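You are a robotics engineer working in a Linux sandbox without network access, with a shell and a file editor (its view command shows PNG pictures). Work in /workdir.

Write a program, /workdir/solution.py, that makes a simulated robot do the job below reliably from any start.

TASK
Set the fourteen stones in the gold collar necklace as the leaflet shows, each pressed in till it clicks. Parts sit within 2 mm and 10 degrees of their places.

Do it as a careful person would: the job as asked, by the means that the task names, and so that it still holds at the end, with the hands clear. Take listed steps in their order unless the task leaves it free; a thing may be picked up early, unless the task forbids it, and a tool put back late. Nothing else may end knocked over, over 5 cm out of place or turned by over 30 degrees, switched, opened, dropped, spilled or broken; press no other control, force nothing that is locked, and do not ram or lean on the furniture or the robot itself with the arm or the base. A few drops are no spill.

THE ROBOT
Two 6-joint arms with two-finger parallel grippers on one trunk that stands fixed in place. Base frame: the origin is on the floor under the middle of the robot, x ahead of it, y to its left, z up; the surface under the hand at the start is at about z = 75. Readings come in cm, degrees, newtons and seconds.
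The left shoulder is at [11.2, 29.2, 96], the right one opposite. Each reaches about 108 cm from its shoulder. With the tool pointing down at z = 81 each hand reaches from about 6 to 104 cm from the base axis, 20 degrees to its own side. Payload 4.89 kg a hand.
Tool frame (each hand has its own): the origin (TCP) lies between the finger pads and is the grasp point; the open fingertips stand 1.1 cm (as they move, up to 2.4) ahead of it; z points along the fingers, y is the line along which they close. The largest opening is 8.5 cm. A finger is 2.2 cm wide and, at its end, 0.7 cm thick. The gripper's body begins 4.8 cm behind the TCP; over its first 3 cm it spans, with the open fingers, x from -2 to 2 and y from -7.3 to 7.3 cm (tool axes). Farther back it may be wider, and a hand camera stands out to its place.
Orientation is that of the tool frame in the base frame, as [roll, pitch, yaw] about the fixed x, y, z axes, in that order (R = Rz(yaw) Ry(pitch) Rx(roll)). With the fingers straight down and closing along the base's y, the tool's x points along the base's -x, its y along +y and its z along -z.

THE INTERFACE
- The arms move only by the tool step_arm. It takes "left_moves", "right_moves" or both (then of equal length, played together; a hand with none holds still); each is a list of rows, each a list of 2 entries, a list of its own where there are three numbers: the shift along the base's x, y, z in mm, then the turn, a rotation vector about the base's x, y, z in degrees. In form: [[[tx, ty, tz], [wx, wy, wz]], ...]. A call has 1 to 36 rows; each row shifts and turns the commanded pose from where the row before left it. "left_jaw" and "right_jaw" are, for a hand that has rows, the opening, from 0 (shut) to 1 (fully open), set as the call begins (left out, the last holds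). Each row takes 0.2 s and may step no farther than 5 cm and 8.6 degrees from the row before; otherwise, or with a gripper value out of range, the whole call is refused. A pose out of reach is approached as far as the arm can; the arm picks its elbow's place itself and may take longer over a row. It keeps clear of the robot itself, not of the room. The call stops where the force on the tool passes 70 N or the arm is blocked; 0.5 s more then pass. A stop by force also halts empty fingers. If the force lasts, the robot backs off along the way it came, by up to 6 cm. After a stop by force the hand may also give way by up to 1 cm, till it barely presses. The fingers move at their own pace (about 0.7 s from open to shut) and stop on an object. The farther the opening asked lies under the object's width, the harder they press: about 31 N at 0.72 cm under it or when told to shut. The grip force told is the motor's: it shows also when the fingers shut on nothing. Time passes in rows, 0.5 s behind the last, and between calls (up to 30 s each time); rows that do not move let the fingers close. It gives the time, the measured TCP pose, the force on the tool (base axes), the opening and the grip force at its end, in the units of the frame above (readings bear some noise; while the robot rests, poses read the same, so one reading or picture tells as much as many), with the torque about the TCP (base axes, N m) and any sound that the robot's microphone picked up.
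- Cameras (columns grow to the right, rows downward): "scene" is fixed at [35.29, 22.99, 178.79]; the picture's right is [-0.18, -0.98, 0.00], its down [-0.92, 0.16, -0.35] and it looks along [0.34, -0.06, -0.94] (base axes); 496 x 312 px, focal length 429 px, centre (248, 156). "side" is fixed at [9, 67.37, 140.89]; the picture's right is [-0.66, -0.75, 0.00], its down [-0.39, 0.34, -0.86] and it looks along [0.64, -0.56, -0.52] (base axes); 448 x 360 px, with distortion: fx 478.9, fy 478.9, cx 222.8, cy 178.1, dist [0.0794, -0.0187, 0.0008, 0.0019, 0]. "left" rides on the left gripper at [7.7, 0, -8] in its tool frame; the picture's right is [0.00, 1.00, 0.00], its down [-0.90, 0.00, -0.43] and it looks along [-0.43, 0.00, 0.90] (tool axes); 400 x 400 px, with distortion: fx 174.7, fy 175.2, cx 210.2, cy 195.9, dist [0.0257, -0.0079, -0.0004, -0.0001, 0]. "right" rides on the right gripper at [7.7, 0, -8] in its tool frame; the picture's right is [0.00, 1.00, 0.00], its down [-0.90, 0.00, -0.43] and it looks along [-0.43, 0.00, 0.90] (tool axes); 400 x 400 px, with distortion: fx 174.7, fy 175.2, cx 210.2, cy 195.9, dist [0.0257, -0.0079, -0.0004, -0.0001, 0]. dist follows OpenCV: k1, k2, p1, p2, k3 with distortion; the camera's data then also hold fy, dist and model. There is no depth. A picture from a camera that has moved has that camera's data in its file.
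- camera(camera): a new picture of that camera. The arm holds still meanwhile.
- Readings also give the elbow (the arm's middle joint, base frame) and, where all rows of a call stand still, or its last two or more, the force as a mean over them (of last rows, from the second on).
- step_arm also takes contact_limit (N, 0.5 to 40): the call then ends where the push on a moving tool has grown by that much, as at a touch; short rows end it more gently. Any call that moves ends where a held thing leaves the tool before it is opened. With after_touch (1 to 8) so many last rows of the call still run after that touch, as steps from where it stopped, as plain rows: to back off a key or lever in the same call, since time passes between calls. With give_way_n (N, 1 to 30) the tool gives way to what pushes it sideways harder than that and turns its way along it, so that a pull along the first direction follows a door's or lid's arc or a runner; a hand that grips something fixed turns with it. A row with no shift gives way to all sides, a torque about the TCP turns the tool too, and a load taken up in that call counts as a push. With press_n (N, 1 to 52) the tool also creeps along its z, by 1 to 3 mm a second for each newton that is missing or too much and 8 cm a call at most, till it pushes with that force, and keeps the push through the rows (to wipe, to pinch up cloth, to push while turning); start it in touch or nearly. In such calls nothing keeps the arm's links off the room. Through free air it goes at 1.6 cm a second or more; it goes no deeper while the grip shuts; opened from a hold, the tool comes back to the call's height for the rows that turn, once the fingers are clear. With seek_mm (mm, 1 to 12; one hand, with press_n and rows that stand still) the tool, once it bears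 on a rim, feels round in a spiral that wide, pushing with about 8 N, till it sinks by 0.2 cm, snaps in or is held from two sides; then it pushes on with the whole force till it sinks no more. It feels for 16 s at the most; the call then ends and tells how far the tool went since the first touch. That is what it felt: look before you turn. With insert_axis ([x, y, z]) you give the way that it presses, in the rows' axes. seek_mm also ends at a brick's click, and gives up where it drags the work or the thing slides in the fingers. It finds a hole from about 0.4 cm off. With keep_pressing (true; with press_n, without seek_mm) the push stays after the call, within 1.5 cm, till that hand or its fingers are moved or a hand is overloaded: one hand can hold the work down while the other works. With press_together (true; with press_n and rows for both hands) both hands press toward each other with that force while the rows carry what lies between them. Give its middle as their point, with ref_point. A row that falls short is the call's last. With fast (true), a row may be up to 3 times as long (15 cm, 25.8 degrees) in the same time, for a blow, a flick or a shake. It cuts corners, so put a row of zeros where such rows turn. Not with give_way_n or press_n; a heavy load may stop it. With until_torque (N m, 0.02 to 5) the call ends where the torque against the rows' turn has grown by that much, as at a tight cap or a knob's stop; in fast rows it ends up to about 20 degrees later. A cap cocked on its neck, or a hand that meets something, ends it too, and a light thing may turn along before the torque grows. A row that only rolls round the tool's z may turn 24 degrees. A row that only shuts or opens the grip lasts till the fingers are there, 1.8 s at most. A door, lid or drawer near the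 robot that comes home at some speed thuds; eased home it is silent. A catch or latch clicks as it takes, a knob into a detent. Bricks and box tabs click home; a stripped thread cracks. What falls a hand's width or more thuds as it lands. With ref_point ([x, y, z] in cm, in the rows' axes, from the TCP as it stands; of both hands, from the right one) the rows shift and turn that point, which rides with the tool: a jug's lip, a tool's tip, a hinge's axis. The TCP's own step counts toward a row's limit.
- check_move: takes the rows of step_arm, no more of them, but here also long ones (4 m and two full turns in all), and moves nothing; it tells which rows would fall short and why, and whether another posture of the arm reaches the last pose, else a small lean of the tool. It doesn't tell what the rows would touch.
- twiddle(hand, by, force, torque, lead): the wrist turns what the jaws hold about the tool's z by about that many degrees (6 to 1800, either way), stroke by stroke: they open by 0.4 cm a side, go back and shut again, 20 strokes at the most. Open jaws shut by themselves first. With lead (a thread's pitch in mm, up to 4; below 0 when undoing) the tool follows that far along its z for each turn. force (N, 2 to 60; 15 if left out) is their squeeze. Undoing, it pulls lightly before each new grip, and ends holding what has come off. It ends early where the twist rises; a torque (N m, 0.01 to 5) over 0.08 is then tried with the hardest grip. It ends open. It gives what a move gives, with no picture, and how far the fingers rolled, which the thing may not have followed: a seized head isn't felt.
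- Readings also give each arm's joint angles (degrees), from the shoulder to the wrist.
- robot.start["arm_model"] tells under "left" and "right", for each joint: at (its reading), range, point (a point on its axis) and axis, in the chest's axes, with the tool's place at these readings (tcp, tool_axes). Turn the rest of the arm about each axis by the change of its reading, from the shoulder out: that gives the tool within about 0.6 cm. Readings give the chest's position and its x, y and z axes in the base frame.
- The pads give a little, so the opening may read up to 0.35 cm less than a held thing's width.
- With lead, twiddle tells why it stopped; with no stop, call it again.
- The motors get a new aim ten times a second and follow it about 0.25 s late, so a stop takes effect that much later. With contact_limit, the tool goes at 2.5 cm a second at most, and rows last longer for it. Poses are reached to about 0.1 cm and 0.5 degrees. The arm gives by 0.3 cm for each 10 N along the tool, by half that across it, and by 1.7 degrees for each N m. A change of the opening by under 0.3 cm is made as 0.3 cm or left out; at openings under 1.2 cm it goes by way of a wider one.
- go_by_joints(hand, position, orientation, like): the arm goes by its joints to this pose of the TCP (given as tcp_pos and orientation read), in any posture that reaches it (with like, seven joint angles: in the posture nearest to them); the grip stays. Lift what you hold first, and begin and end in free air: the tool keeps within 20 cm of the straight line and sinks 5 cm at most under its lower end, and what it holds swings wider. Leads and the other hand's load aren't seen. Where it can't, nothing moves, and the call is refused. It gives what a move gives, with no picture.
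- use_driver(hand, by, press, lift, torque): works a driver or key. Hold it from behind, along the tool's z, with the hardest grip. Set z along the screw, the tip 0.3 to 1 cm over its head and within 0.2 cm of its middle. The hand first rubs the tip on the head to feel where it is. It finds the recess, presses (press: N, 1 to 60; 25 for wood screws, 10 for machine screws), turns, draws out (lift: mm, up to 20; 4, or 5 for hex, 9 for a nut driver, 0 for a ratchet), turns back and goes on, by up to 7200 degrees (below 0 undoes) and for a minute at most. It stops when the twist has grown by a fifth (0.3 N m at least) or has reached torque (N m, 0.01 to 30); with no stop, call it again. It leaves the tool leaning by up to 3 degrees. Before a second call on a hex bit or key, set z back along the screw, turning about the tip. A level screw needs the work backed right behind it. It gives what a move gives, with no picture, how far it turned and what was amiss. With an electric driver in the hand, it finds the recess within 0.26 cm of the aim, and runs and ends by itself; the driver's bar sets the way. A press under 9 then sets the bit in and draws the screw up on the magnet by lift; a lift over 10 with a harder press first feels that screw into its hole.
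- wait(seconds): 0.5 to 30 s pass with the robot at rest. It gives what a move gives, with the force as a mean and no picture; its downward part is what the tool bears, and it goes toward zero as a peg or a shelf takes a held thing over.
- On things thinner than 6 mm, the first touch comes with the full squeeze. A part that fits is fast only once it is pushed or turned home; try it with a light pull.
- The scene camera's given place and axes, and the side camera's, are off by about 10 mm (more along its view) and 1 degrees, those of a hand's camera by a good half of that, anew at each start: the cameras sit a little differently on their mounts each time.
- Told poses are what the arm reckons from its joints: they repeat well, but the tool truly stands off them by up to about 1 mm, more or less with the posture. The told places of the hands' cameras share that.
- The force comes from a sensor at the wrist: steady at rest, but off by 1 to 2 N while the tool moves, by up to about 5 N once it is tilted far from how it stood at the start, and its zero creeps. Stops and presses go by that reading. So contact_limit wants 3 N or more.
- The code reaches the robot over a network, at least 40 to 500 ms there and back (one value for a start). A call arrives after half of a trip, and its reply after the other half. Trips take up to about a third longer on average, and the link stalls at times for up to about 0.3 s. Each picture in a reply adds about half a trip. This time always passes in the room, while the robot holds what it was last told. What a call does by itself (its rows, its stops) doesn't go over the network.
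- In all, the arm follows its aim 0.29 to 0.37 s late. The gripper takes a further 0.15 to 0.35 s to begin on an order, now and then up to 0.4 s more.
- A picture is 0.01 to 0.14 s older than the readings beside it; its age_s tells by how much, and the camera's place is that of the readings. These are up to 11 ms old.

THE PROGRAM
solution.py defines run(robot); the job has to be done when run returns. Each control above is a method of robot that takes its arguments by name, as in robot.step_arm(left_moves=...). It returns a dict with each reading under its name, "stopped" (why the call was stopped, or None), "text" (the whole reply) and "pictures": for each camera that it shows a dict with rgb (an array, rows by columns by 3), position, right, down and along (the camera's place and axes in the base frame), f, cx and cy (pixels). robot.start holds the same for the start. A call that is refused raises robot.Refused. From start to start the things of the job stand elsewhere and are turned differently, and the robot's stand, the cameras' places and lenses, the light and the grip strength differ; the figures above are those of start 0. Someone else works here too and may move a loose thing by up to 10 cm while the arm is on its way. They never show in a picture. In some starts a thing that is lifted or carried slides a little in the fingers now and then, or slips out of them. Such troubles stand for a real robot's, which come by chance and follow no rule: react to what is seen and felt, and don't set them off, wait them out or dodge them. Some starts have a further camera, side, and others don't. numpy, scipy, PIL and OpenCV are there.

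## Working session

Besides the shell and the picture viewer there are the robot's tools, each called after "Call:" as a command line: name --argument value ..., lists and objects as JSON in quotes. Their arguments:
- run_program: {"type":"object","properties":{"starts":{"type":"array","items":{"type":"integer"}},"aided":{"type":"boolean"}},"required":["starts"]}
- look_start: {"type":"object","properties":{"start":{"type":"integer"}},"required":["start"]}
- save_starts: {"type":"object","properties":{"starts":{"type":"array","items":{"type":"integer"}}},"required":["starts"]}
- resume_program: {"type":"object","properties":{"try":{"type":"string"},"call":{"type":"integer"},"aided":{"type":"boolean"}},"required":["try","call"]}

Start 0 reads:
time: 0.0
left_tcp_pos: [61.21, 50.09, 110.95]
left_orientation: [180.0, 0.1, -179.9]
left_ft_force: [0.0, 0.0, 0.0]
left_torque: [0.0, 0.0, 0.0]
left_width: 8.53
left_gripper_force: 0.1
left_joint angles: [-22.3, 6.8, 0.0, 87.7, 94.6, 90.0, -22.1]
left_elbow: [10.9, 43.3, 138.2]
right_tcp_pos: [55.39, -8.25, 104.74]
right_orientation: [179.9, 0.0, -180.0]
right_ft_force: [0.0, 0.0, 0.0]
right_torque: [0.0, 0.0, 0.0]
right_width: 8.53
right_gripper_force: 0.1
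right_joint angles: [21.4, 13.6, 0.0, 88.7, 102.3, 90.0, 21.4]
right_elbow: [14.99, -37.68, 137.31]
chest position: [0.01, -0.0, 96.0]
chest axes: [[1.0, -0.0004, 0.0], [0.0004, 1.0, 0.0], [0.0, 0.0, 1.0]]
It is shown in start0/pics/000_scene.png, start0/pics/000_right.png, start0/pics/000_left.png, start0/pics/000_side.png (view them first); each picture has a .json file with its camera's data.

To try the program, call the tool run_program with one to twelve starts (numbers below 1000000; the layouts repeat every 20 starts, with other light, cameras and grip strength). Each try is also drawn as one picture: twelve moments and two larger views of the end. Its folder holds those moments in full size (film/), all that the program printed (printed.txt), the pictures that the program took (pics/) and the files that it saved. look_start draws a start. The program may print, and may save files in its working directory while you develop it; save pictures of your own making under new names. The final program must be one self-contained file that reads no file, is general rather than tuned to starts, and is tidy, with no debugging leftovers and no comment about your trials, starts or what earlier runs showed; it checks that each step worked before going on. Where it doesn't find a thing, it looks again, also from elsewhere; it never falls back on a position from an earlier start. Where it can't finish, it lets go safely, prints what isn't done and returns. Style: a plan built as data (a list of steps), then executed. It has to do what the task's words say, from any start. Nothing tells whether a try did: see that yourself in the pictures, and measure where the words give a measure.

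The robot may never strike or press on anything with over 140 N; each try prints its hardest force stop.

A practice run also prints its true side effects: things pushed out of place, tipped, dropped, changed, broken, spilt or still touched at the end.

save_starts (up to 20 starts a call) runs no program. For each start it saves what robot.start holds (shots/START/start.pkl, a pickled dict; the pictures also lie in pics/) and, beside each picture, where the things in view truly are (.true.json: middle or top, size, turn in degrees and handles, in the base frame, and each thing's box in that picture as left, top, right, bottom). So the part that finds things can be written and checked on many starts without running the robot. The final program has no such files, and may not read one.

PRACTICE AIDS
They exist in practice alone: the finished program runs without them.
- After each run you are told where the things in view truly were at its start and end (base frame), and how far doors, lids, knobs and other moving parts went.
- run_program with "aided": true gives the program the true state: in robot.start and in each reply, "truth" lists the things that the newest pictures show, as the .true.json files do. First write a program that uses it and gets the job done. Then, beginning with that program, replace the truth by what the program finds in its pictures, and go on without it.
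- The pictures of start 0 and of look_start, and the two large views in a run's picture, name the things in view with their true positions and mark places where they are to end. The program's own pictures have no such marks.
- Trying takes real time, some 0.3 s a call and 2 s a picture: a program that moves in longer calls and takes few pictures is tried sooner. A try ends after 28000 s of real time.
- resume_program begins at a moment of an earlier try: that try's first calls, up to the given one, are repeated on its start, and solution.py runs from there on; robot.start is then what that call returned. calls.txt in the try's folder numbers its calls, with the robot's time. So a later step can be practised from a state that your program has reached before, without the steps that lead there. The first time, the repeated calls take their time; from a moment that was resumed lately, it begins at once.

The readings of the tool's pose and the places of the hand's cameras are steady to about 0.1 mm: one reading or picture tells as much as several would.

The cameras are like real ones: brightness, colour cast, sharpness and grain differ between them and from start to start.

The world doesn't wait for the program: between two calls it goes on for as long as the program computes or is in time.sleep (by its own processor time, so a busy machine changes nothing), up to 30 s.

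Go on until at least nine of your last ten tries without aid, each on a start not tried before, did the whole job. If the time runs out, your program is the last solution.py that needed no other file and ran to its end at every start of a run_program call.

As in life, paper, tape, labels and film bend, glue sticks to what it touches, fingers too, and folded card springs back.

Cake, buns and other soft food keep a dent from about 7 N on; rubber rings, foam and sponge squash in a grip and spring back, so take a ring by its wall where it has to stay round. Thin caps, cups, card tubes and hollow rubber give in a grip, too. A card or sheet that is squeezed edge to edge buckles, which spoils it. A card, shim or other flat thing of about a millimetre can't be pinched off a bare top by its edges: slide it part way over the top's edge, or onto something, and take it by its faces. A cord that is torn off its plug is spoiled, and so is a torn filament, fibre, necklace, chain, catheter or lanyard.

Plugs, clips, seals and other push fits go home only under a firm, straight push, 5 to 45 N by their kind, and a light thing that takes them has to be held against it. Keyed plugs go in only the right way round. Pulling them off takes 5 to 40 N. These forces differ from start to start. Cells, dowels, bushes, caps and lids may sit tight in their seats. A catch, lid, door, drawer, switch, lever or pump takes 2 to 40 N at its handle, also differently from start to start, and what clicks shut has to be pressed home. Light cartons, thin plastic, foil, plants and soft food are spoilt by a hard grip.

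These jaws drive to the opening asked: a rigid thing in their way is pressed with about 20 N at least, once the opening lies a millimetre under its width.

```bash
cd /workdir; ls -laR . | head -50; cat start0/pics/*.json; nproc; free -g; python3 -c "import cv2,scipy,numpy;print(cv2.__version__,scipy.__version__,numpy.__version__)"; pip list 2>/dev/null
```

```text
.:
total 16
drwxr-xr-x  4 agent agent 4096 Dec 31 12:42 .
drwxr-xr-x 22 root  root  4096 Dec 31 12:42 ..
drwxr-xr-x  2 agent agent 4096 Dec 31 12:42 pics
drwxr-xr-x  3 agent agent 4096 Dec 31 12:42 start0

./pics:
total 8
drwxr-xr-x 2 agent agent 4096 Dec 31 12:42 .
drwxr-xr-x 4 agent agent 4096 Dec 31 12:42 ..

./start0:
total 12
drwxr-xr-x 3 agent agent 4096 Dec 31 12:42 .
drwxr-xr-x 4 agent agent 4096 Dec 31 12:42 ..
drwxr-xr-x 2 agent agent 4096 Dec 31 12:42 pics

./start0/pics:
total 1052
drwxr-xr-x 2 agent agent   4096 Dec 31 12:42 .
drwxr-xr-x 3 agent agent   4096 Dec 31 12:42 ..
-rw-r--r-- 1 agent agent    271 Jan  1  1970 000_left.json
-rw-r--r-- 1 agent agent 240798 Jan  1  1970 000_left.png
-rw-r--r-- 1 agent agent    273 Jan  1  1970 000_right.json
-rw-r--r-- 1 agent agent 250067 Jan  1  1970 000_right.png
-rw-r--r-- 1 agent agent    197 Jan  1  1970 000_scene.json
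-rw-r--r-- 1 agent agent 278738 Jan  1  1970 000_scene.png
-rw-r--r-- 1 agent agent    272 Jan  1  1970 000_side.json
-rw-r--r-- 1 agent agent 270469 Jan  1  1970 000_side.png
{"position": [53.55, 50.1, 118.88], "right": [-0.0019, 1.0, 0.0008], "down": [0.9024, 0.0015, 0.4307], "along": [0.4307, 0.0016, -0.9024], "f": 174.7, "cx": 210.2, "cy": 195.9, "fy": 175.2, "dist": [0.0257, -0.0079, -0.0004, -0.0001, 0], "model": "radial", "age_s": 0.04}{"position": [47.73, -8.41, 112.72], "right": [0.0003, 1.0, 0.0015], "down": [0.9031, -0.0009, 0.4293], "along": [0.4293, 0.0013, -0.9031], "f": 174.7, "cx": 210.2, "cy": 195.9, "fy": 175.2, "dist": [0.0257, -0.0079, -0.0004, -0.0001, 0], "model": "radial", "age_s": 0.021}{"position": [35.29, 22.99, 178.79], "right": [-0.1752, -0.9845, 0.0], "down": [-0.9223, 0.1642, -0.3499], "along": [0.3445, -0.0613, -0.9368], "f": 428.6, "cx": 248.0, "cy": 156.0, "age_s": 0.105}{"position": [9.0, 67.37, 140.89], "right": [-0.6596, -0.7516, 0.0], "down": [-0.3897, 0.3419, -0.8551], "along": [0.6428, -0.564, -0.5184], "f": 478.9, "cx": 222.8, "cy": 178.1, "fy": 478.9, "dist": [0.0794, -0.0187, 0.0008, 0.0019, 0], "model": "radial", "age_s": 0.116}2
               total        used        free      shared  buff/cache   available
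Mem:               3           0           3           0           0           3
Swap:              0           0           0
4.12.0 1.16.1 2.3.5
```

View /workdir/start0/pics/000_scene.png

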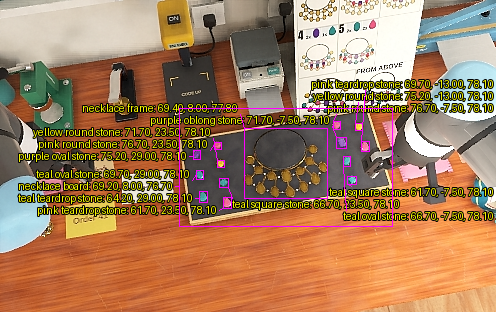

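View /workdir/start0/pics/000_right.png

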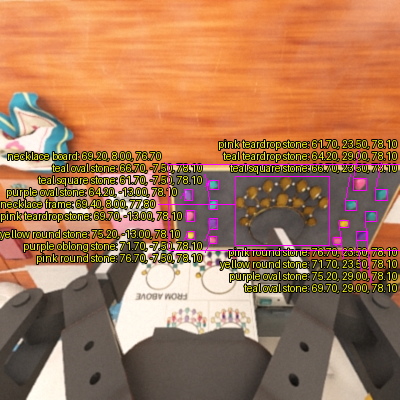

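View /workdir/start0/pics/000_left.png

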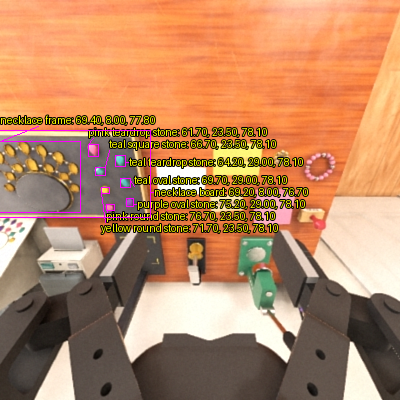

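View /workdir/start0/pics/000_side.png

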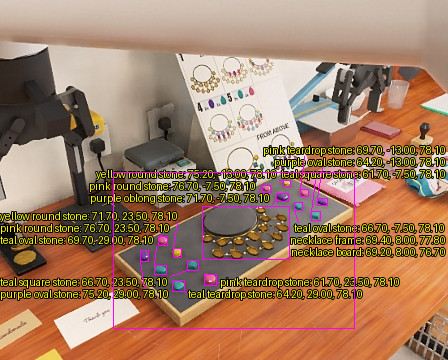

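Call:
save_starts --starts '[0,1,2,3,4,5,6,7,8,9,10,11,12,13,14,15,16,17,18,19]'

```text
shots/0: start.pkl, pics/000_scene.true.json, pics/000_right.true.json, pics/000_left.true.json, pics/000_side.true.json
shots/1: start.pkl, pics/000_scene.true.json, pics/000_right.true.json, pics/000_left.true.json, pics/000_side.true.json
shots/2: start.pkl, pics/000_scene.true.json, pics/000_right.true.json, pics/000_left.true.json, pics/000_side.true.json
shots/3: start.pkl, pics/000_scene.true.json, pics/000_right.true.json, pics/000_left.true.json, pics/000_side.true.json
shots/4: start.pkl, pics/000_scene.true.json, pics/000_right.true.json, pics/000_left.true.json, pics/000_side.true.json
shots/5: start.pkl, pics/000_scene.true.json, pics/000_right.true.json, pics/000_left.true.json, pics/000_side.true.json
shots/6: start.pkl, pics/000_scene.true.json, pics/000_right.true.json, pics/000_left.true.json, pics/000_side.true.json
shots/7: start.pkl, pics/000_scene.true.json, pics/000_right.true.json, pics/000_left.true.json, pics/000_side.true.json
shots/8: start.pkl, pics/000_scene.true.json, pics/000_right.true.json, pics/000_left.true.json, pics/000_side.true.json
shots/9: start.pkl, pics/000_scene.true.json, pics/000_right.true.json, pics/000_left.true.json, pics/000_side.true.json
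shots/10: start.pkl, pics/000_scene.true.json, pics/000_right.true.json, pics/000_left.true.json, pics/000_side.true.json
shots/11: start.pkl, pics/000_scene.true.json, pics/000_right.true.json, pics/000_left.true.json, pics/000_side.true.json
shots/12: start.pkl, pics/000_scene.true.json, pics/000_right.true.json, pics/000_left.true.json, pics/000_side.true.json
shots/13: start.pkl, pics/000_scene.true.json, pics/000_right.true.json, pics/000_left.true.json, pics/000_side.true.json
shots/14: start.pkl, pics/000_scene.true.json, pics/000_right.true.json, pics/000_left.true.json, pics/000_side.true.json
shots/15: start.pkl, pics/000_scene.true.json, pics/000_right.true.json, pics/000_left.true.json, pics/000_side.true.json
shots/16: start.pkl, pics/000_scene.true.json, pics/000_right.true.json, pics/000_left.true.json, pics/000_side.true.json
shots/17: start.pkl, pics/000_scene.true.json, pics/000_right.true.json, pics/000_left.true.json, pics/000_side.true.json
shots/18: start.pkl, pics/000_scene.true.json, pics/000_right.true.json, pics/000_left.true.json, pics/000_side.true.json
shots/19: start.pkl, pics/000_scene.true.json, pics/000_right.true.json, pics/000_left.true.json, pics/000_side.true.json
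```

```bash
cd /workdir; ls shots/0 shots/0/pics; cat shots/0/pics/000_scene.true.json; echo; python3 -c "
import pickle
d=pickle.load(open('shots/0/start.pkl','rb'))
for k,v in d.items():
    if k=='pictures':
        for c,p in v.items(): print(c,{a:(b.shape if a=='rgb' else b) for a,b in p.items()})
    else: print(k,':',v)
"
```

```text
shots/0:
pics
start.pkl

shots/0/pics:
000_left.json
000_left.png
000_left.true.json
000_right.json
000_right.png
000_right.true.json
000_scene.json
000_scene.png
000_scene.true.json
000_side.json
000_side.png
000_side.true.json
{"time_s": 0.0, "things": [{"name": "purple oblong stone", "centre": [71.7, -7.5, 78.1], "size": [1.8, 2.5, 1.0], "yaw": -79.0, "tilt": 0, "foot_top_z": [77.6, 78.6], "box": [336, 137, 346, 148]}, {"name": "pink round stone", "centre": [76.7, 23.5, 78.1], "size": [1.8, 1.8, 1.0], "yaw": -109.0, "tilt": 0, "foot_top_z": [77.6, 78.6], "box": [214, 142, 221, 149]}, {"name": "pink round stone", "centre": [76.7, -7.5, 78.1], "size": [1.8, 1.8, 1.0], "yaw": -95.0, "tilt": 0, "foot_top_z": [77.6, 78.6], "box": [333, 121, 340, 129]}, {"name": "teal square stone", "centre": [66.7, 23.5, 78.1], "size": [1.6, 1.6, 1.0], "yaw": -57.0, "tilt": 0, "foot_top_z": [77.6, 78.6], "box": [219, 178, 228, 187]}, {"name": "teal square stone", "centre": [61.7, -7.5, 78.1], "size": [1.6, 1.6, 1.0], "yaw": -62.0, "tilt": 0, "foot_top_z": [77.6, 78.6], "box": [347, 176, 356, 184]}, {"name": "yellow round stone", "centre": [75.2, -13.0, 78.1], "size": [1.8, 1.8, 1.0], "yaw": -66.0, "tilt": 0, "foot_top_z": [77.6, 78.6], "box": [355, 123, 362, 130]}, {"name": "yellow round stone", "centre": [71.7, 23.5, 78.1], "size": [1.8, 1.8, 1.0], "yaw": -98.0, "tilt": 0, "foot_top_z": [77.6, 78.6], "box": [217, 160, 224, 167]}, {"name": "teal teardrop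 stone", "centre": [64.2, 29.0, 78.1], "size": [1.9, 2.6, 1.0], "yaw": -91.0, "tilt": 0, "foot_top_z": [77.6, 78.6], "box": [199, 191, 207, 202]}, {"name": "purple oval stone", "centre": [64.2, -13.0, 78.1], "size": [1.6, 2.4, 1.0], "yaw": -78.0, "tilt": 0, "foot_top_z": [77.6, 78.6]}, {"name": "purple oval stone", "centre": [75.2, 29.0, 78.1], "size": [1.6, 2.4, 1.0], "yaw": -121.0, "tilt": 0, "foot_top_z": [77.6, 78.6], "box": [193, 150, 200, 159]}, {"name": "pink teardrop stone", "centre": [61.7, 23.5, 78.1], "size": [1.9, 2.6, 1.0], "yaw": -86.0, "tilt": 0, "foot_top_z": [77.6, 78.6], "box": [223, 197, 231, 208]}, {"name": "pink teardrop stone", "centre": [69.7, -13.0, 78.1], "size": [1.9, 2.6, 1.0], "yaw": -106.0, "tilt": 0, "foot_top_z": [77.6, 78.6], "box": [361, 141, 369, 151]}, {"name": "teal oval stone", "centre": [69.7, 29.0, 78.1], "size": [1.6, 2.4, 1.0], "yaw": -63.0, "tilt": 0, "foot_top_z": [77.6, 78.6], "box": [196, 170, 203, 179]}, {"name": "teal oval stone", "centre": [66.7, -7.5, 78.1], "size": [1.6, 2.4, 1.0], "yaw": -121.0, "tilt": 0, "foot_top_z": [77.6, 78.6], "box": [343, 156, 350, 166]}, {"name": "necklace frame", "centre": [69.4, 8.0, 77.8], "size": [20.8, 18.5, 0.5], "yaw": -90.0, "tilt": 0, "foot_top_z": [77.5, 78.1], "box": [244, 128, 327, 198]}, {"name": "necklace board", "centre": [69.2, 8.0, 76.7], "size": [50.0, 22.0, 3.4], "yaw": -90.0, "tilt": 0, "foot_top_z": [75.0, 78.4], "box": [179, 108, 392, 226]}]}
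stopped : None
text : time: 0.0
left_tcp_pos: [61.21, 50.09, 110.95]
left_orientation: [180.0, 0.1, -179.9]
left_ft_force: [0.0, 0.0, 0.0]
left_torque: [0.0, 0.0, 0.0]
left_width: 8.53
left_gripper_force: 0.1
left_joint angles: [-22.3, 6.8, 0.0, 87.7, 94.6, 90.0, -22.1]
left_elbow: [10.9, 43.3, 138.2]
right_tcp_pos: [55.39, -8.25, 104.74]
right_orientation: [179.9, 0.0, -180.0]
right_ft_force: [0.0, 0.0, 0.0]
right_torque: [0.0, 0.0, 0.0]
right_width: 8.53
right_gripper_force: 0.1
right_joint angles: [21.4, 13.6, 0.0, 88.7, 102.3, 90.0, 21.4]
right_elbow: [14.99, -37.68, 137.31]
chest position: [0.01, -0.0, 96.0]
chest axes: [[1.0, -0.0004, 0.0], [0.0004, 1.0, 0.0], [0.0, 0.0, 1.0]]
time : 0.0
left_tcp_pos : [61.21, 50.09, 110.95]
left_orientation : [180.0, 0.1, -179.9]
left_ft_force : [0.0, 0.0, 0.0]
left_torque : [0.0, 0.0, 0.0]
left_width : 8.53
left_gripper_force : 0.1
left_joint angles : [-22.3, 6.8, 0.0, 87.7, 94.6, 90.0, -22.1]
left_elbow : [10.9, 43.3, 138.2]
right_tcp_pos : [55.39, -8.25, 104.74]
right_orientation : [179.9, 0.0, -180.0]
right_ft_force : [0.0, 0.0, 0.0]
right_torque : [0.0, 0.0, 0.0]
right_width : 8.53
right_gripper_force : 0.1
right_joint angles : [21.4, 13.6, 0.0, 88.7, 102.3, 90.0, 21.4]
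right_elbow : [14.99, -37.68, 137.31]
chest position : [0.01, -0.0, 96.0]
chest axes : [[1.0, -0.0004, 0.0], [0.0004, 1.0, 0.0], [0.0, 0.0, 1.0]]
scene {'position': array([ 35.29,  22.99, 178.79]), 'right': array([-0.1752, -0.9845,  0.    ]), 'down': array([-0.9223,  0.1642, -0.3499]), 'along': array([ 0.3445, -0.0613, -0.9368]), 'f': 428.6, 'cx': 248.0, 'cy': 156.0, 'age_s': 0.105, 'rgb': (312, 496, 3)}
right {'position': array([ 47.73,  -8.41, 112.72]), 'right': array([3.0e-04, 1.0e+00, 1.5e-03]), 'down': array([ 9.031e-01, -9.000e-04,  4.293e-01]), 'along': array([ 0.4293,  0.0013, -0.9031]), 'f': 174.7, 'cx': 210.2, 'cy': 195.9, 'fy': 175.2, 'dist': array([ 0.0257, -0.0079, -0.0004, -0.0001,  0.    ]), 'model': 'radial', 'age_s': 0.021, 'rgb': (400, 400, 3)}
left {'position': array([ 53.55,  50.1 , 118.88]), 'right': array([-1.9e-03,  1.0e+00,  8.0e-04]), 'down': array([0.9024, 0.0015, 0.4307]), 'along': array([ 0.4307,  0.0016, -0.9024]), 'f': 174.7, 'cx': 210.2, 'cy': 195.9, 'fy': 175.2, 'dist': array([ 0.0257, -0.0079, -0.0004, -0.0001,  0.    ]), 'model': 'radial', 'age_s': 0.04, 'rgb': (400, 400, 3)}
side {'position': array([  9.  ,  67.37, 140.89]), 'right': array([-0.6596, -0.7516,  0.    ]), 'down': array([-0.3897,  0.3419, -0.8551]), 'along': array([ 0.6428, -0.564 , -0.5184]), 'f': 478.9, 'cx': 222.8, 'cy': 178.1, 'fy': 478.9, 'dist': array([ 0.0794, -0.0187,  0.0008,  0.0019,  0.    ]), 'model': 'radial', 'age_s': 0.116, 'rgb': (360, 448, 3)}
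arm_model : {'left': {'at': [-22.25, 6.81, 0.0, 87.65, 94.56, 89.98, -22.14], 'range': [[-170.0, 170.0], [-95.0, 112.0], [0.0, 0.0], [2.0, 164.0], [-66.0, 273.0], [-170.0, 170.0], [-175.0, 175.0]], 'point': [[6.0, 42.0, 0.0], [11.23, 29.23, 0.0], [11.23, 29.23, 0.0], [10.93, 43.26, 42.2], [47.1, 58.06, 39.15], [51.91, 46.31, 39.15], [61.18, 50.1, 29.17]], 'axis': [[0.0, 0.0, -1.0], [-0.3787, 0.9255, 0.0], [0.0, 0.0, 0.0], [-0.3787, 0.9255, 0.0], [0.3787, -0.9255, 0.0], [0.9255, 0.3787, 0.0017], [-0.0017, -0.0003, 1.0]], 'slides': [False, False, False, False, False, False, False], 'tcp': [61.21, 50.1, 14.96], 'tool_axes': [[-1.0, -0.0019, -0.0017], [-0.0019, 1.0, 0.0003], [0.0017, 0.0003, -1.0]]}, 'right': {'at': [21.38, 13.61, 0.0, 88.71, 102.35, 89.95, 21.39], 'range': [[-170.0, 170.0], [-95.0, 112.0], [0.0, 0.0], [2.0, 164.0], [-66.0, 273.0], [-170.0, 170.0], [-175.0, 175.0]], 'point': [[6.0, -42.0, 0.0], [0.97, -29.15, 0.0], [0.97, -29.15, 0.0], [15.06, -37.7, 41.31], [50.72, -23.74, 32.94], [46.09, -11.91, 32.94], [55.4, -8.26, 22.95]], 'axis': [[0.0, 0.0, 1.0], [-0.3646, 0.9312, 0.0], [0.0, 0.0, 0.0], [-0.3646, 0.9312, 0.0], [0.3646, -0.9312, 0.0], [-0.9312, -0.3646, -0.0005], [0.0001, 0.0009, -1.0]], 'slides': [False, False, False, False, False, False, False], 'tcp': [55.4, -8.24, 8.74], 'tool_axes': [[-1.0, 0.0002, -0.0001], [0.0002, 1.0, 0.0009], [0.0001, 0.0009, -1.0]]}}
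```

```bash
cd /workdir; mkdir -p v; python3 -c "
import cv2,numpy as np
ims=[cv2.imread(f'shots/{i}/pics/000_scene.png') for i in range(20)]
for i,m in enumerate(ims): cv2.putText(m,str(i),(5,300),0,0.7,(0,255,0),2); print(m.shape)
for k in range(2):
    s=ims[k*12:k*12+12]
    while len(s)<12: s.append(s[0]*0)
    cv2.imwrite(f'v/scenes{k}.png',np.vstack([np.hstack(s[r*3:r*3+3]) for r in range(4)]))
m=cv2.imread('shots/0/pics/000_scene.png')
cv2.imwrite('v/s0.png',cv2.resize(m[0:240,160:440],None,fx=5,fy=5,interpolation=cv2.INTER_CUBIC))
"
```

```text
(312, 496, 3)
(312, 496, 3)
(312, 496, 3)
(312, 496, 3)
(312, 496, 3)
(312, 496, 3)
(312, 496, 3)
(312, 496, 3)
(312, 496, 3)
(312, 496, 3)
(312, 496, 3)
(312, 496, 3)
(312, 496, 3)
(312, 496, 3)
(312, 496, 3)
(312, 496, 3)
(312, 496, 3)
(312, 496, 3)
(312, 496, 3)
(312, 496, 3)
```

View /workdir/v/scenes0.png

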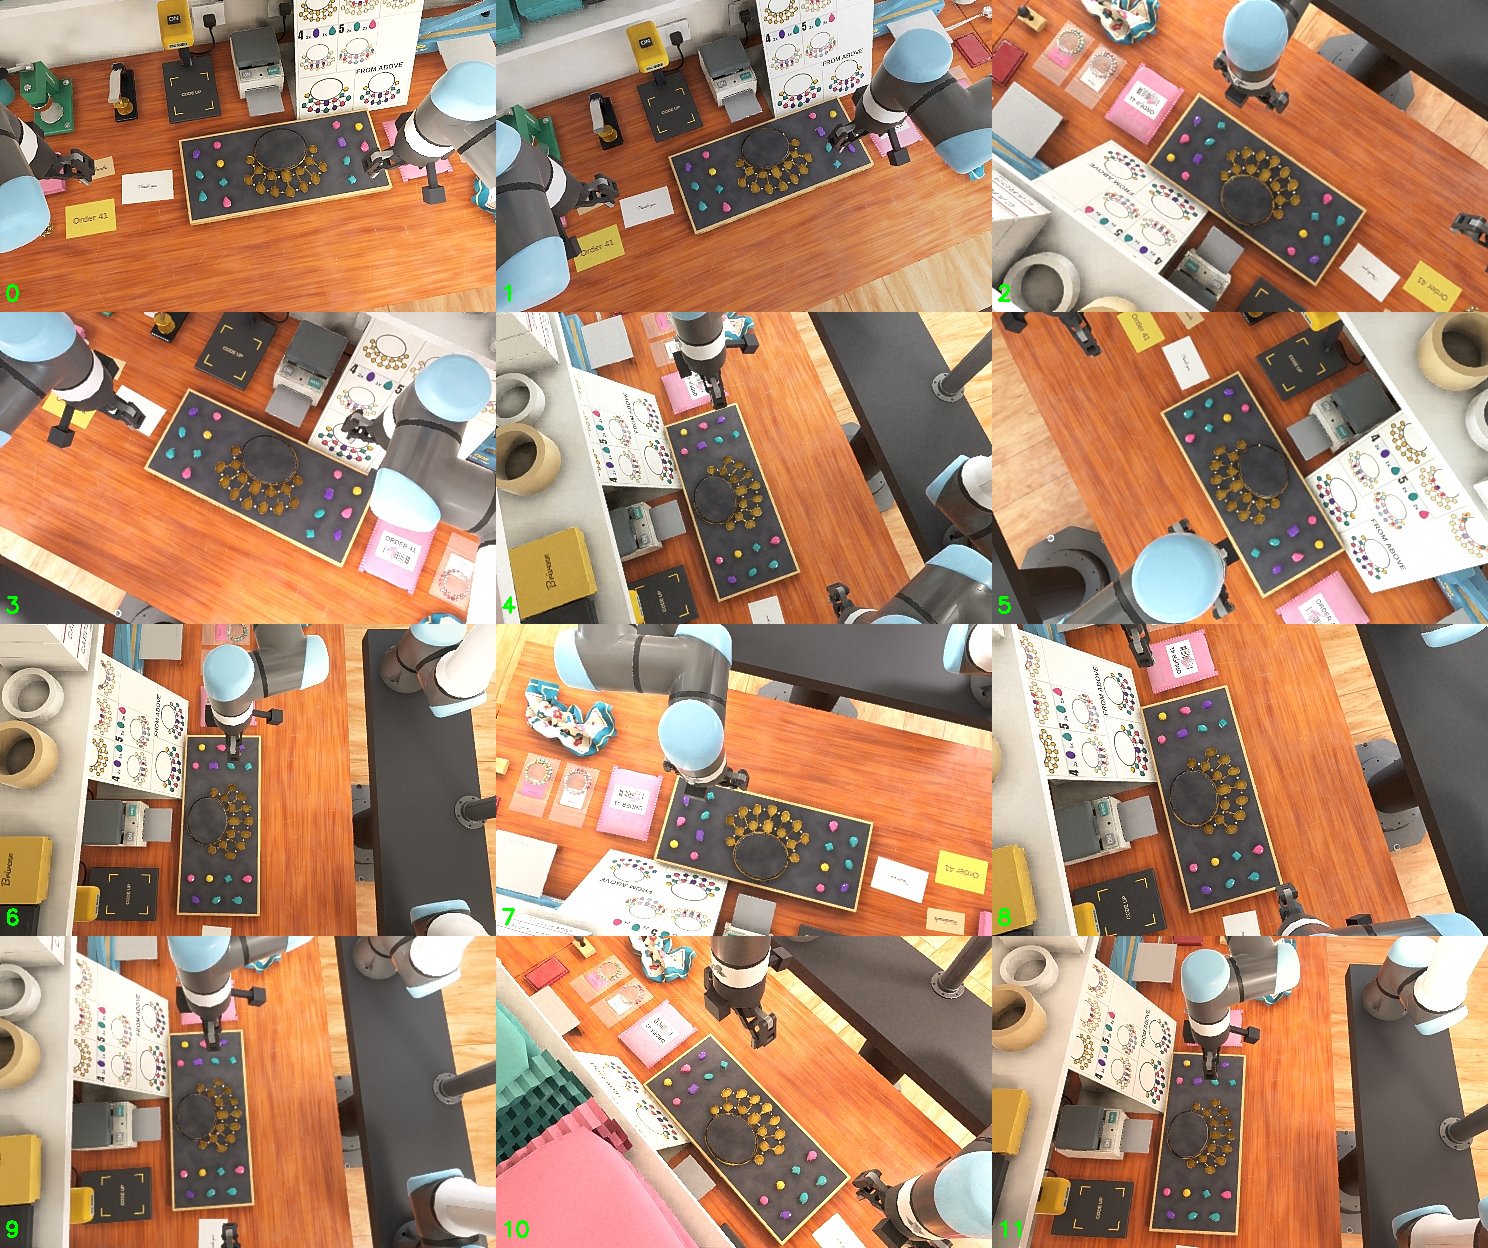

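View /workdir/v/scenes1.png

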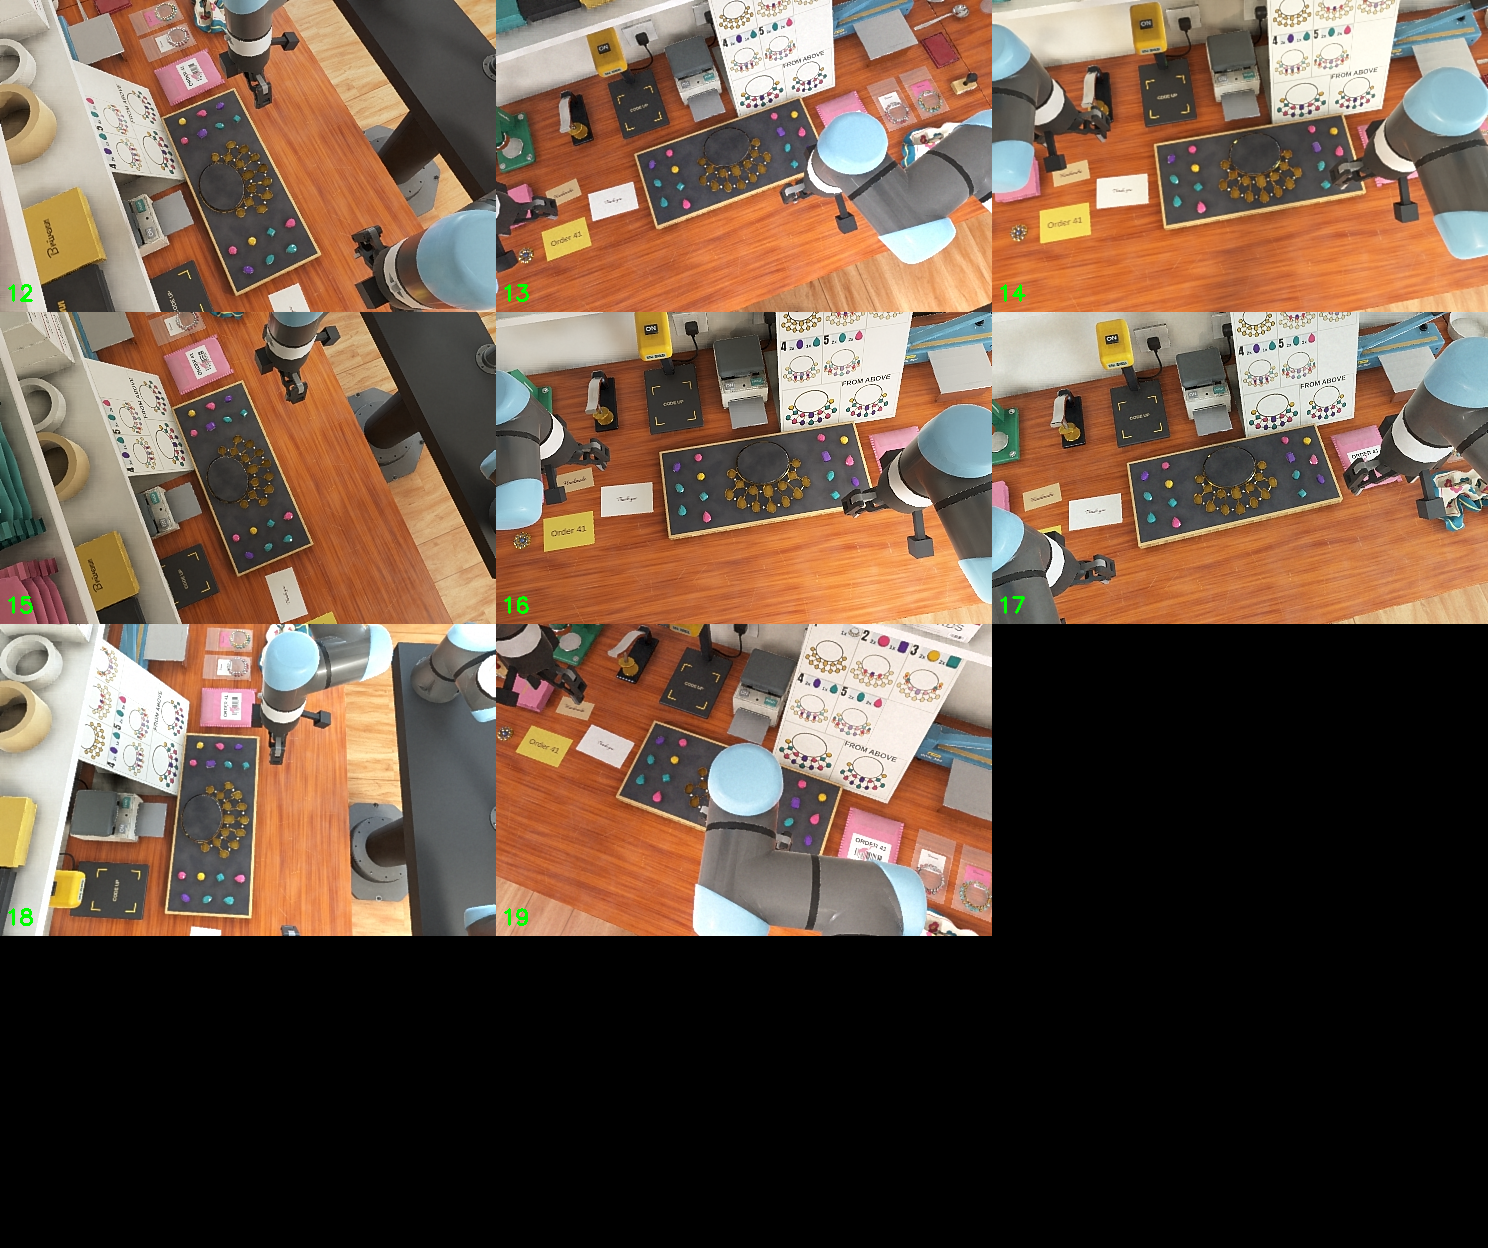

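View /workdir/v/s0.png

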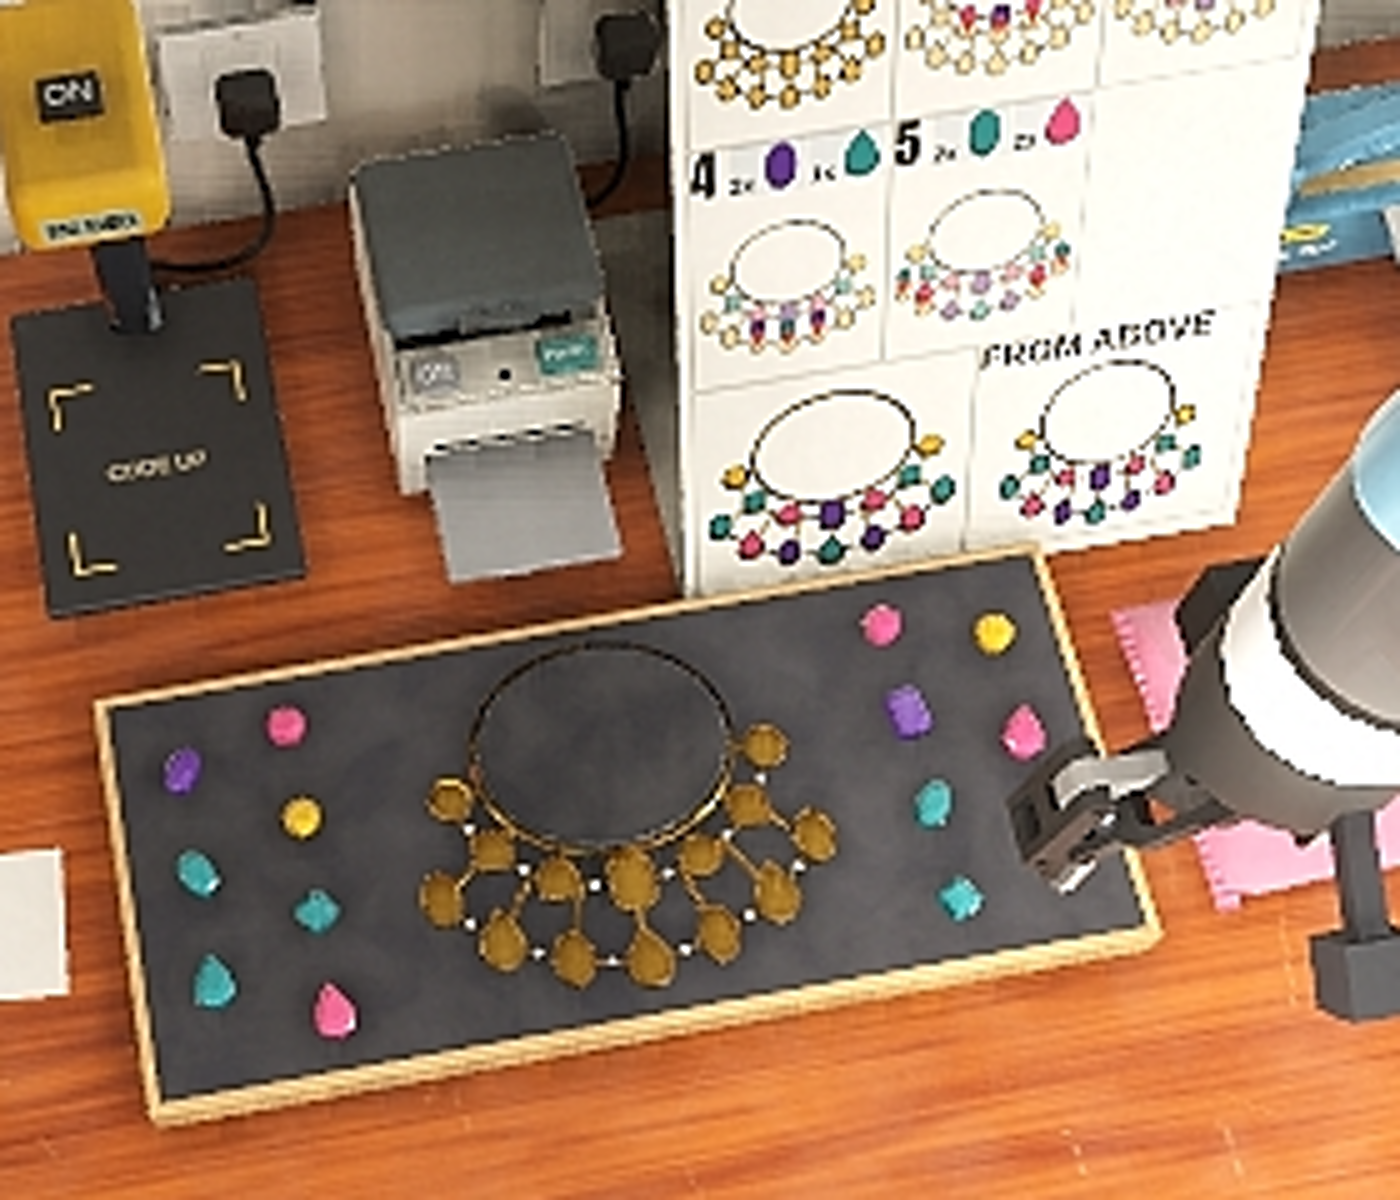

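```bash
cd /workdir; cat > tt.py <<'E'
import json,glob,pickle,numpy as np
def truth(i):
    T={}
    for f in glob.glob(f'shots/{i}/pics/*.true.json'):
        for t in json.load(open(f))['things']:
            T[(t['name'],tuple(t['centre']))]=t
    return list(T.values())
if __name__=='__main__':
  for i in range(20):
    T=truth(i); d=pickle.load(open(f'shots/{i}/start.pkl','rb'))
    b=[t for t in T if t['name']=='necklace board'][0]; f=[t for t in T if t['name']=='necklace frame'][0]
    print(i,len(T),b['centre'],b['yaw'],b['size'],f['centre'],f['yaw'],f['size'],'L',d['left_tcp_pos'],'R',d['right_tcp_pos'],d['right_orientation'],d['pictures']['right']['f'],d['pictures']['left']['f'],list(d['pictures']))
    if i in (0,1,2,3,7,19):
      a=np.radians(b['yaw']);R=np.array([[np.cos(a),np.sin(a)],[-np.sin(a),np.cos(a)]])
      print('   ',[(t['name'][:-6],np.round(R@(np.array(t['centre'][:2])-b['centre'][:2]),1).tolist(),t['yaw']-b['yaw']) for t in sorted(T,key=lambda t:(t['name'],t['centre'][1])) if 'stone' in t['name']])
E
python3 tt.py
```

```text
0 16 [69.2, 8.0, 76.7] -90.0 [50.0, 22.0, 3.4] [69.4, 8.0, 77.8] -90.0 [20.8, 18.5, 0.5] L [61.21, 50.09, 110.95] R [55.39, -8.25, 104.74] [179.9, 0.0, -180.0] 174.7 174.7 ['scene', 'right', 'left', 'side']
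    [('pink round', [15.5, 7.5], -5.0), ('pink round', [-15.5, 7.5], -19.0), ('pink teardrop', [21.0, 0.5], -16.0), ('pink teardrop', [-15.5, -7.5], 4.0), ('purple oblong', [15.5, 2.5], 11.0), ('purple oval', [21.0, -5.0], 12.0), ('purple oval', [-21.0, 6.0], -31.0), ('teal oval', [15.5, -2.5], -31.0), ('teal oval', [-21.0, 0.5], 27.0), ('teal square', [15.5, -7.5], 28.0), ('teal square', [-15.5, -2.5], 33.0), ('teal teardrop', [-21.0, -5.0], -1.0), ('yellow round', [21.0, 6.0], 24.0), ('yellow round', [-15.5, 2.5], -8.0)]
1 16 [69.2, -7.0, 76.7] -90.0 [50.0, 22.0, 3.4] [69.3, -7.0, 77.8] -90.0 [20.8, 18.5, 0.5] L [62.55, 32.44, 111.0] R [59.0, -19.81, 104.01] [180.0, 0.0, 179.9] 174.7 174.7 ['scene', 'right', 'left', 'side']
    [('pink round', [15.5, 7.5], -5.0), ('pink round', [-15.5, 7.5], -19.0), ('pink teardrop', [21.0, 0.5], -16.0), ('pink teardrop', [-15.5, -7.5], 4.0), ('purple oblong', [15.5, 2.5], 11.0), ('purple oval', [21.0, -5.0], 12.0), ('purple oval', [-21.0, 6.0], -31.0), ('teal oval', [15.5, -2.5], -31.0), ('teal oval', [-21.0, 0.5], 27.0), ('teal square', [15.5, -7.5], 28.0), ('teal square', [-15.5, -2.5], 33.0), ('teal teardrop', [-21.0, -5.0], -1.0), ('yellow round', [21.0, 6.0], 24.0), ('yellow round', [-15.5, 2.5], -8.0)]
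2 16 [64.2, -12.0, 76.7] -90.0 [50.0, 22.0, 3.4] [64.3, -12.0, 77.8] -90.0 [20.8, 18.5, 0.5] L [50.38, 24.58, 105.25] R [50.76, -23.71, 102.1] [-180.0, 0.0, 180.0] 174.7 174.7 ['scene', 'right', 'left', 'side']
    [('pink round', [15.5, 7.5], -5.0), ('pink round', [-15.5, 7.5], -19.0), ('pink teardrop', [21.0, 0.5], -16.0), ('pink teardrop', [-15.5, -7.5], 4.0), ('purple oblong', [15.5, 2.5], 11.0), ('purple oval', [21.0, -5.0], 12.0), ('purple oval', [-21.0, 6.0], -31.0), ('teal oval', [15.5, -2.5], -31.0), ('teal oval', [-21.0, 0.5], 27.0), ('teal square', [15.5, -7.5], 28.0), ('teal square', [-15.5, -2.5], 33.0), ('teal teardrop', [-21.0, -5.0], 0.0), ('yellow round', [21.0, 6.0], 24.0), ('yellow round', [-15.5, 2.5], -8.0)]Traceback (most recent call last):
  File "/workdir/tt.py", line 11, in <module>
    b=[t for t in T if t['name']=='necklace board'][0]; f=[t for t in T if t['name']=='necklace frame'][0]
      ~~~~~~~~~~~~~~~~~~~~~~~~~~~~~~~~~~~~~~~~~~~~~^^^
IndexError: list index out of range
```

```bash
cd /workdir; cat > tt.py <<'E'
import json,glob,pickle,numpy as np
def truth(i):
    T={}
    for f in glob.glob(f'shots/{i}/pics/*.true.json'):
        for t in json.load(open(f))['things']:
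            T[(t['name'],tuple(t['centre']))]=t
    return list(T.values())
if __name__=='__main__':
  for i in range(20):
    T=truth(i); d=pickle.load(open(f'shots/{i}/start.pkl','rb'))
    f=[t for t in T if t['name']=='necklace frame'][0]; b=f
    print(i,len(T),f['centre'],f['yaw'],f['size'],'L',d['left_tcp_pos'],'R',d['right_tcp_pos'],d['right_orientation'],[d['pictures']['right'][k] for k in('f','cx','cy')],list(d['pictures']),[t['name'] for t in T if 'stone' not in t['name']])
    a=np.radians(b['yaw']);R=np.array([[np.cos(a),np.sin(a)],[-np.sin(a),np.cos(a)]])
    print('   ',' '.join('%.1f,%.1f,%d'%(*(R@(np.array(t['centre'][:2])-b['centre'][:2])),t['yaw']-b['yaw']) for t in sorted(T,key=lambda t:(t['name'],t['centre'][1])) if 'stone' in t['name']))
E
python3 tt.py
```

```text
0 16 [69.4, 8.0, 77.8] -90.0 [20.8, 18.5, 0.5] L [61.21, 50.09, 110.95] R [55.39, -8.25, 104.74] [179.9, 0.0, -180.0] [174.7, 210.2, 195.9] ['scene', 'right', 'left', 'side'] ['necklace frame', 'necklace board']
    15.5,7.3,-5 -15.5,7.3,-19 21.0,0.3,-16 -15.5,-7.7,4 15.5,2.3,11 21.0,-5.2,12 -21.0,5.8,-31 15.5,-2.7,-31 -21.0,0.3,27 15.5,-7.7,28 -15.5,-2.7,33 -21.0,-5.2,-1 21.0,5.8,24 -15.5,2.3,-8
1 16 [69.3, -7.0, 77.8] -90.0 [20.8, 18.5, 0.5] L [62.55, 32.44, 111.0] R [59.0, -19.81, 104.01] [180.0, 0.0, 179.9] [174.7, 210.2, 195.9] ['scene', 'right', 'left', 'side'] ['necklace frame', 'necklace board']
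    15.5,7.4,-5 -15.5,7.4,-19 21.0,0.4,-16 -15.5,-7.6,4 15.5,2.4,11 21.0,-5.1,12 -21.0,5.9,-31 15.5,-2.6,-31 -21.0,0.4,27 15.5,-7.6,28 -15.5,-2.6,33 -21.0,-5.1,-1 21.0,5.9,24 -15.5,2.4,-8
2 16 [64.3, -12.0, 77.8] -90.0 [20.8, 18.5, 0.5] L [50.38, 24.58, 105.25] R [50.76, -23.71, 102.1] [-180.0, 0.0, 180.0] [174.7, 210.2, 195.9] ['scene', 'right', 'left', 'side'] ['necklace frame', 'necklace board']
    15.5,7.4,-5 -15.5,7.4,-19 21.0,0.4,-16 -15.5,-7.6,4 15.5,2.4,11 21.0,-5.1,12 -21.0,5.9,-31 15.5,-2.6,-31 -21.0,0.4,27 15.5,-7.6,28 -15.5,-2.6,33 -21.0,-5.1,0 21.0,5.9,24 -15.5,2.4,-8Traceback (most recent call last):
  File "/workdir/tt.py", line 11, in <module>
    f=[t for t in T if t['name']=='necklace frame'][0]; b=f
      ~~~~~~~~~~~~~~~~~~~~~~~~~~~~~~~~~~~~~~~~~~~~~^^^
IndexError: list index out of range
```

```bash
cd /workdir; ls shots/3/pics; cat shots/3/pics/*.true.json | cut -c1-600; for i in $(seq 0 19); do wc -c shots/$i/pics/*.true.json | awk '{printf $1" "}'; echo; done
```

```text
000_left.json
000_left.png
000_left.true.json
000_right.json
000_right.png
000_right.true.json
000_scene.json
000_scene.png
000_scene.true.json
000_side.json
000_side.png
000_side.true.json
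{"time_s": 0.0, "things": [{"name": "purple oblong stone", "centre": [61.7, -22.5, 78.1], "size": [1.8, 2.5, 1.0], "yaw": -79.0, "tilt": 0, "foot_top_z": [77.6, 78.6], "box": [2, 192, 18, 204]}, {"name": "pink round stone", "centre": [66.7, 8.5, 78.1], "size": [1.8, 1.8, 1.0], "yaw": -109.0, "tilt": 0, "foot_top_z": [77.6, 78.6], "box": [155, 214, 164, 222]}, {"name": "pink round stone", "centre": [66.7, -22.5, 78.1], "size": [1.8, 1.8, 1.0], "yaw": -95.0, "tilt": 0, "foot_top_z": [77.6, 78.6], "box": [15, 215, 27, 222]}, {"name": "teal square stone", "centre": [56.7, 8.5, 78.1], "size": [1.6,
2513 2722 2693 2722 10650 
2517 2724 2694 2723 10658 
2513 2723 2722 2665 10623 
2622 2652 2772 2776 10822 
2515 2689 2689 2718 10611 
2565 2718 2707 2717 10707 
2584 2798 2740 2769 10891 
2640 2837 2808 2864 11149 
2604 2642 2717 2730 10693 
2626 2696 2691 2722 10735 
2540 2743 2743 2769 10795 
2580 2769 2740 2796 10885 
2655 2728 2727 2727 10837 
2510 2693 2690 2719 10612 
2575 2781 2779 2808 10943 
2578 2765 2759 2792 10894 
2503 2715 2713 2712 10643 
2618 2689 2715 2717 10739 
2627 2726 2726 2726 10805 
2518 2694 2693 2722 10627 
```

```bash
cd /workdir; python3 -c "
from tt import *
for i in range(20):
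    T=truth(i); d=pickle.load(open(f'shots/{i}/start.pkl','rb'))
    print(i,len(T),[(t['name'],t['centre'],t['yaw'],t['size']) for t in T if 'stone' not in t['name']],'L',d['left_tcp_pos'],'R',d['right_tcp_pos'],[d['pictures']['right'][k] for k in('f','cx','cy')],len(d['pictures']))
"
```

```text
0 16 [('necklace frame', [69.4, 8.0, 77.8], -90.0, [20.8, 18.5, 0.5]), ('necklace board', [69.2, 8.0, 76.7], -90.0, [50.0, 22.0, 3.4])] L [61.21, 50.09, 110.95] R [55.39, -8.25, 104.74] [174.7, 210.2, 195.9] 4
1 16 [('necklace frame', [69.3, -7.0, 77.8], -90.0, [20.8, 18.5, 0.5]), ('necklace board', [69.2, -7.0, 76.7], -90.0, [50.0, 22.0, 3.4])] L [62.55, 32.44, 111.0] R [59.0, -19.81, 104.01] [174.7, 210.2, 195.9] 4
2 16 [('necklace frame', [64.3, -12.0, 77.8], -90.0, [20.8, 18.5, 0.5]), ('necklace board', [64.2, -12.0, 76.7], -90.0, [50.0, 22.0, 3.4])] L [50.38, 24.58, 105.25] R [50.76, -23.71, 102.1] [174.7, 210.2, 195.9] 4Traceback (most recent call last):
  File "<string>", line 5, in <module>
    print(i,len(T),[(t['name'],t['centre'],t['yaw'],t['size']) for t in T if 'stone' not in t['name']],'L',d['left_tcp_pos'],'R',d['right_tcp_pos'],[d['pictures']['right'][k] for k in('f','cx','cy')],len(d['pictures']))
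                                           ~^^^^^^^
KeyError: 'yaw'
```

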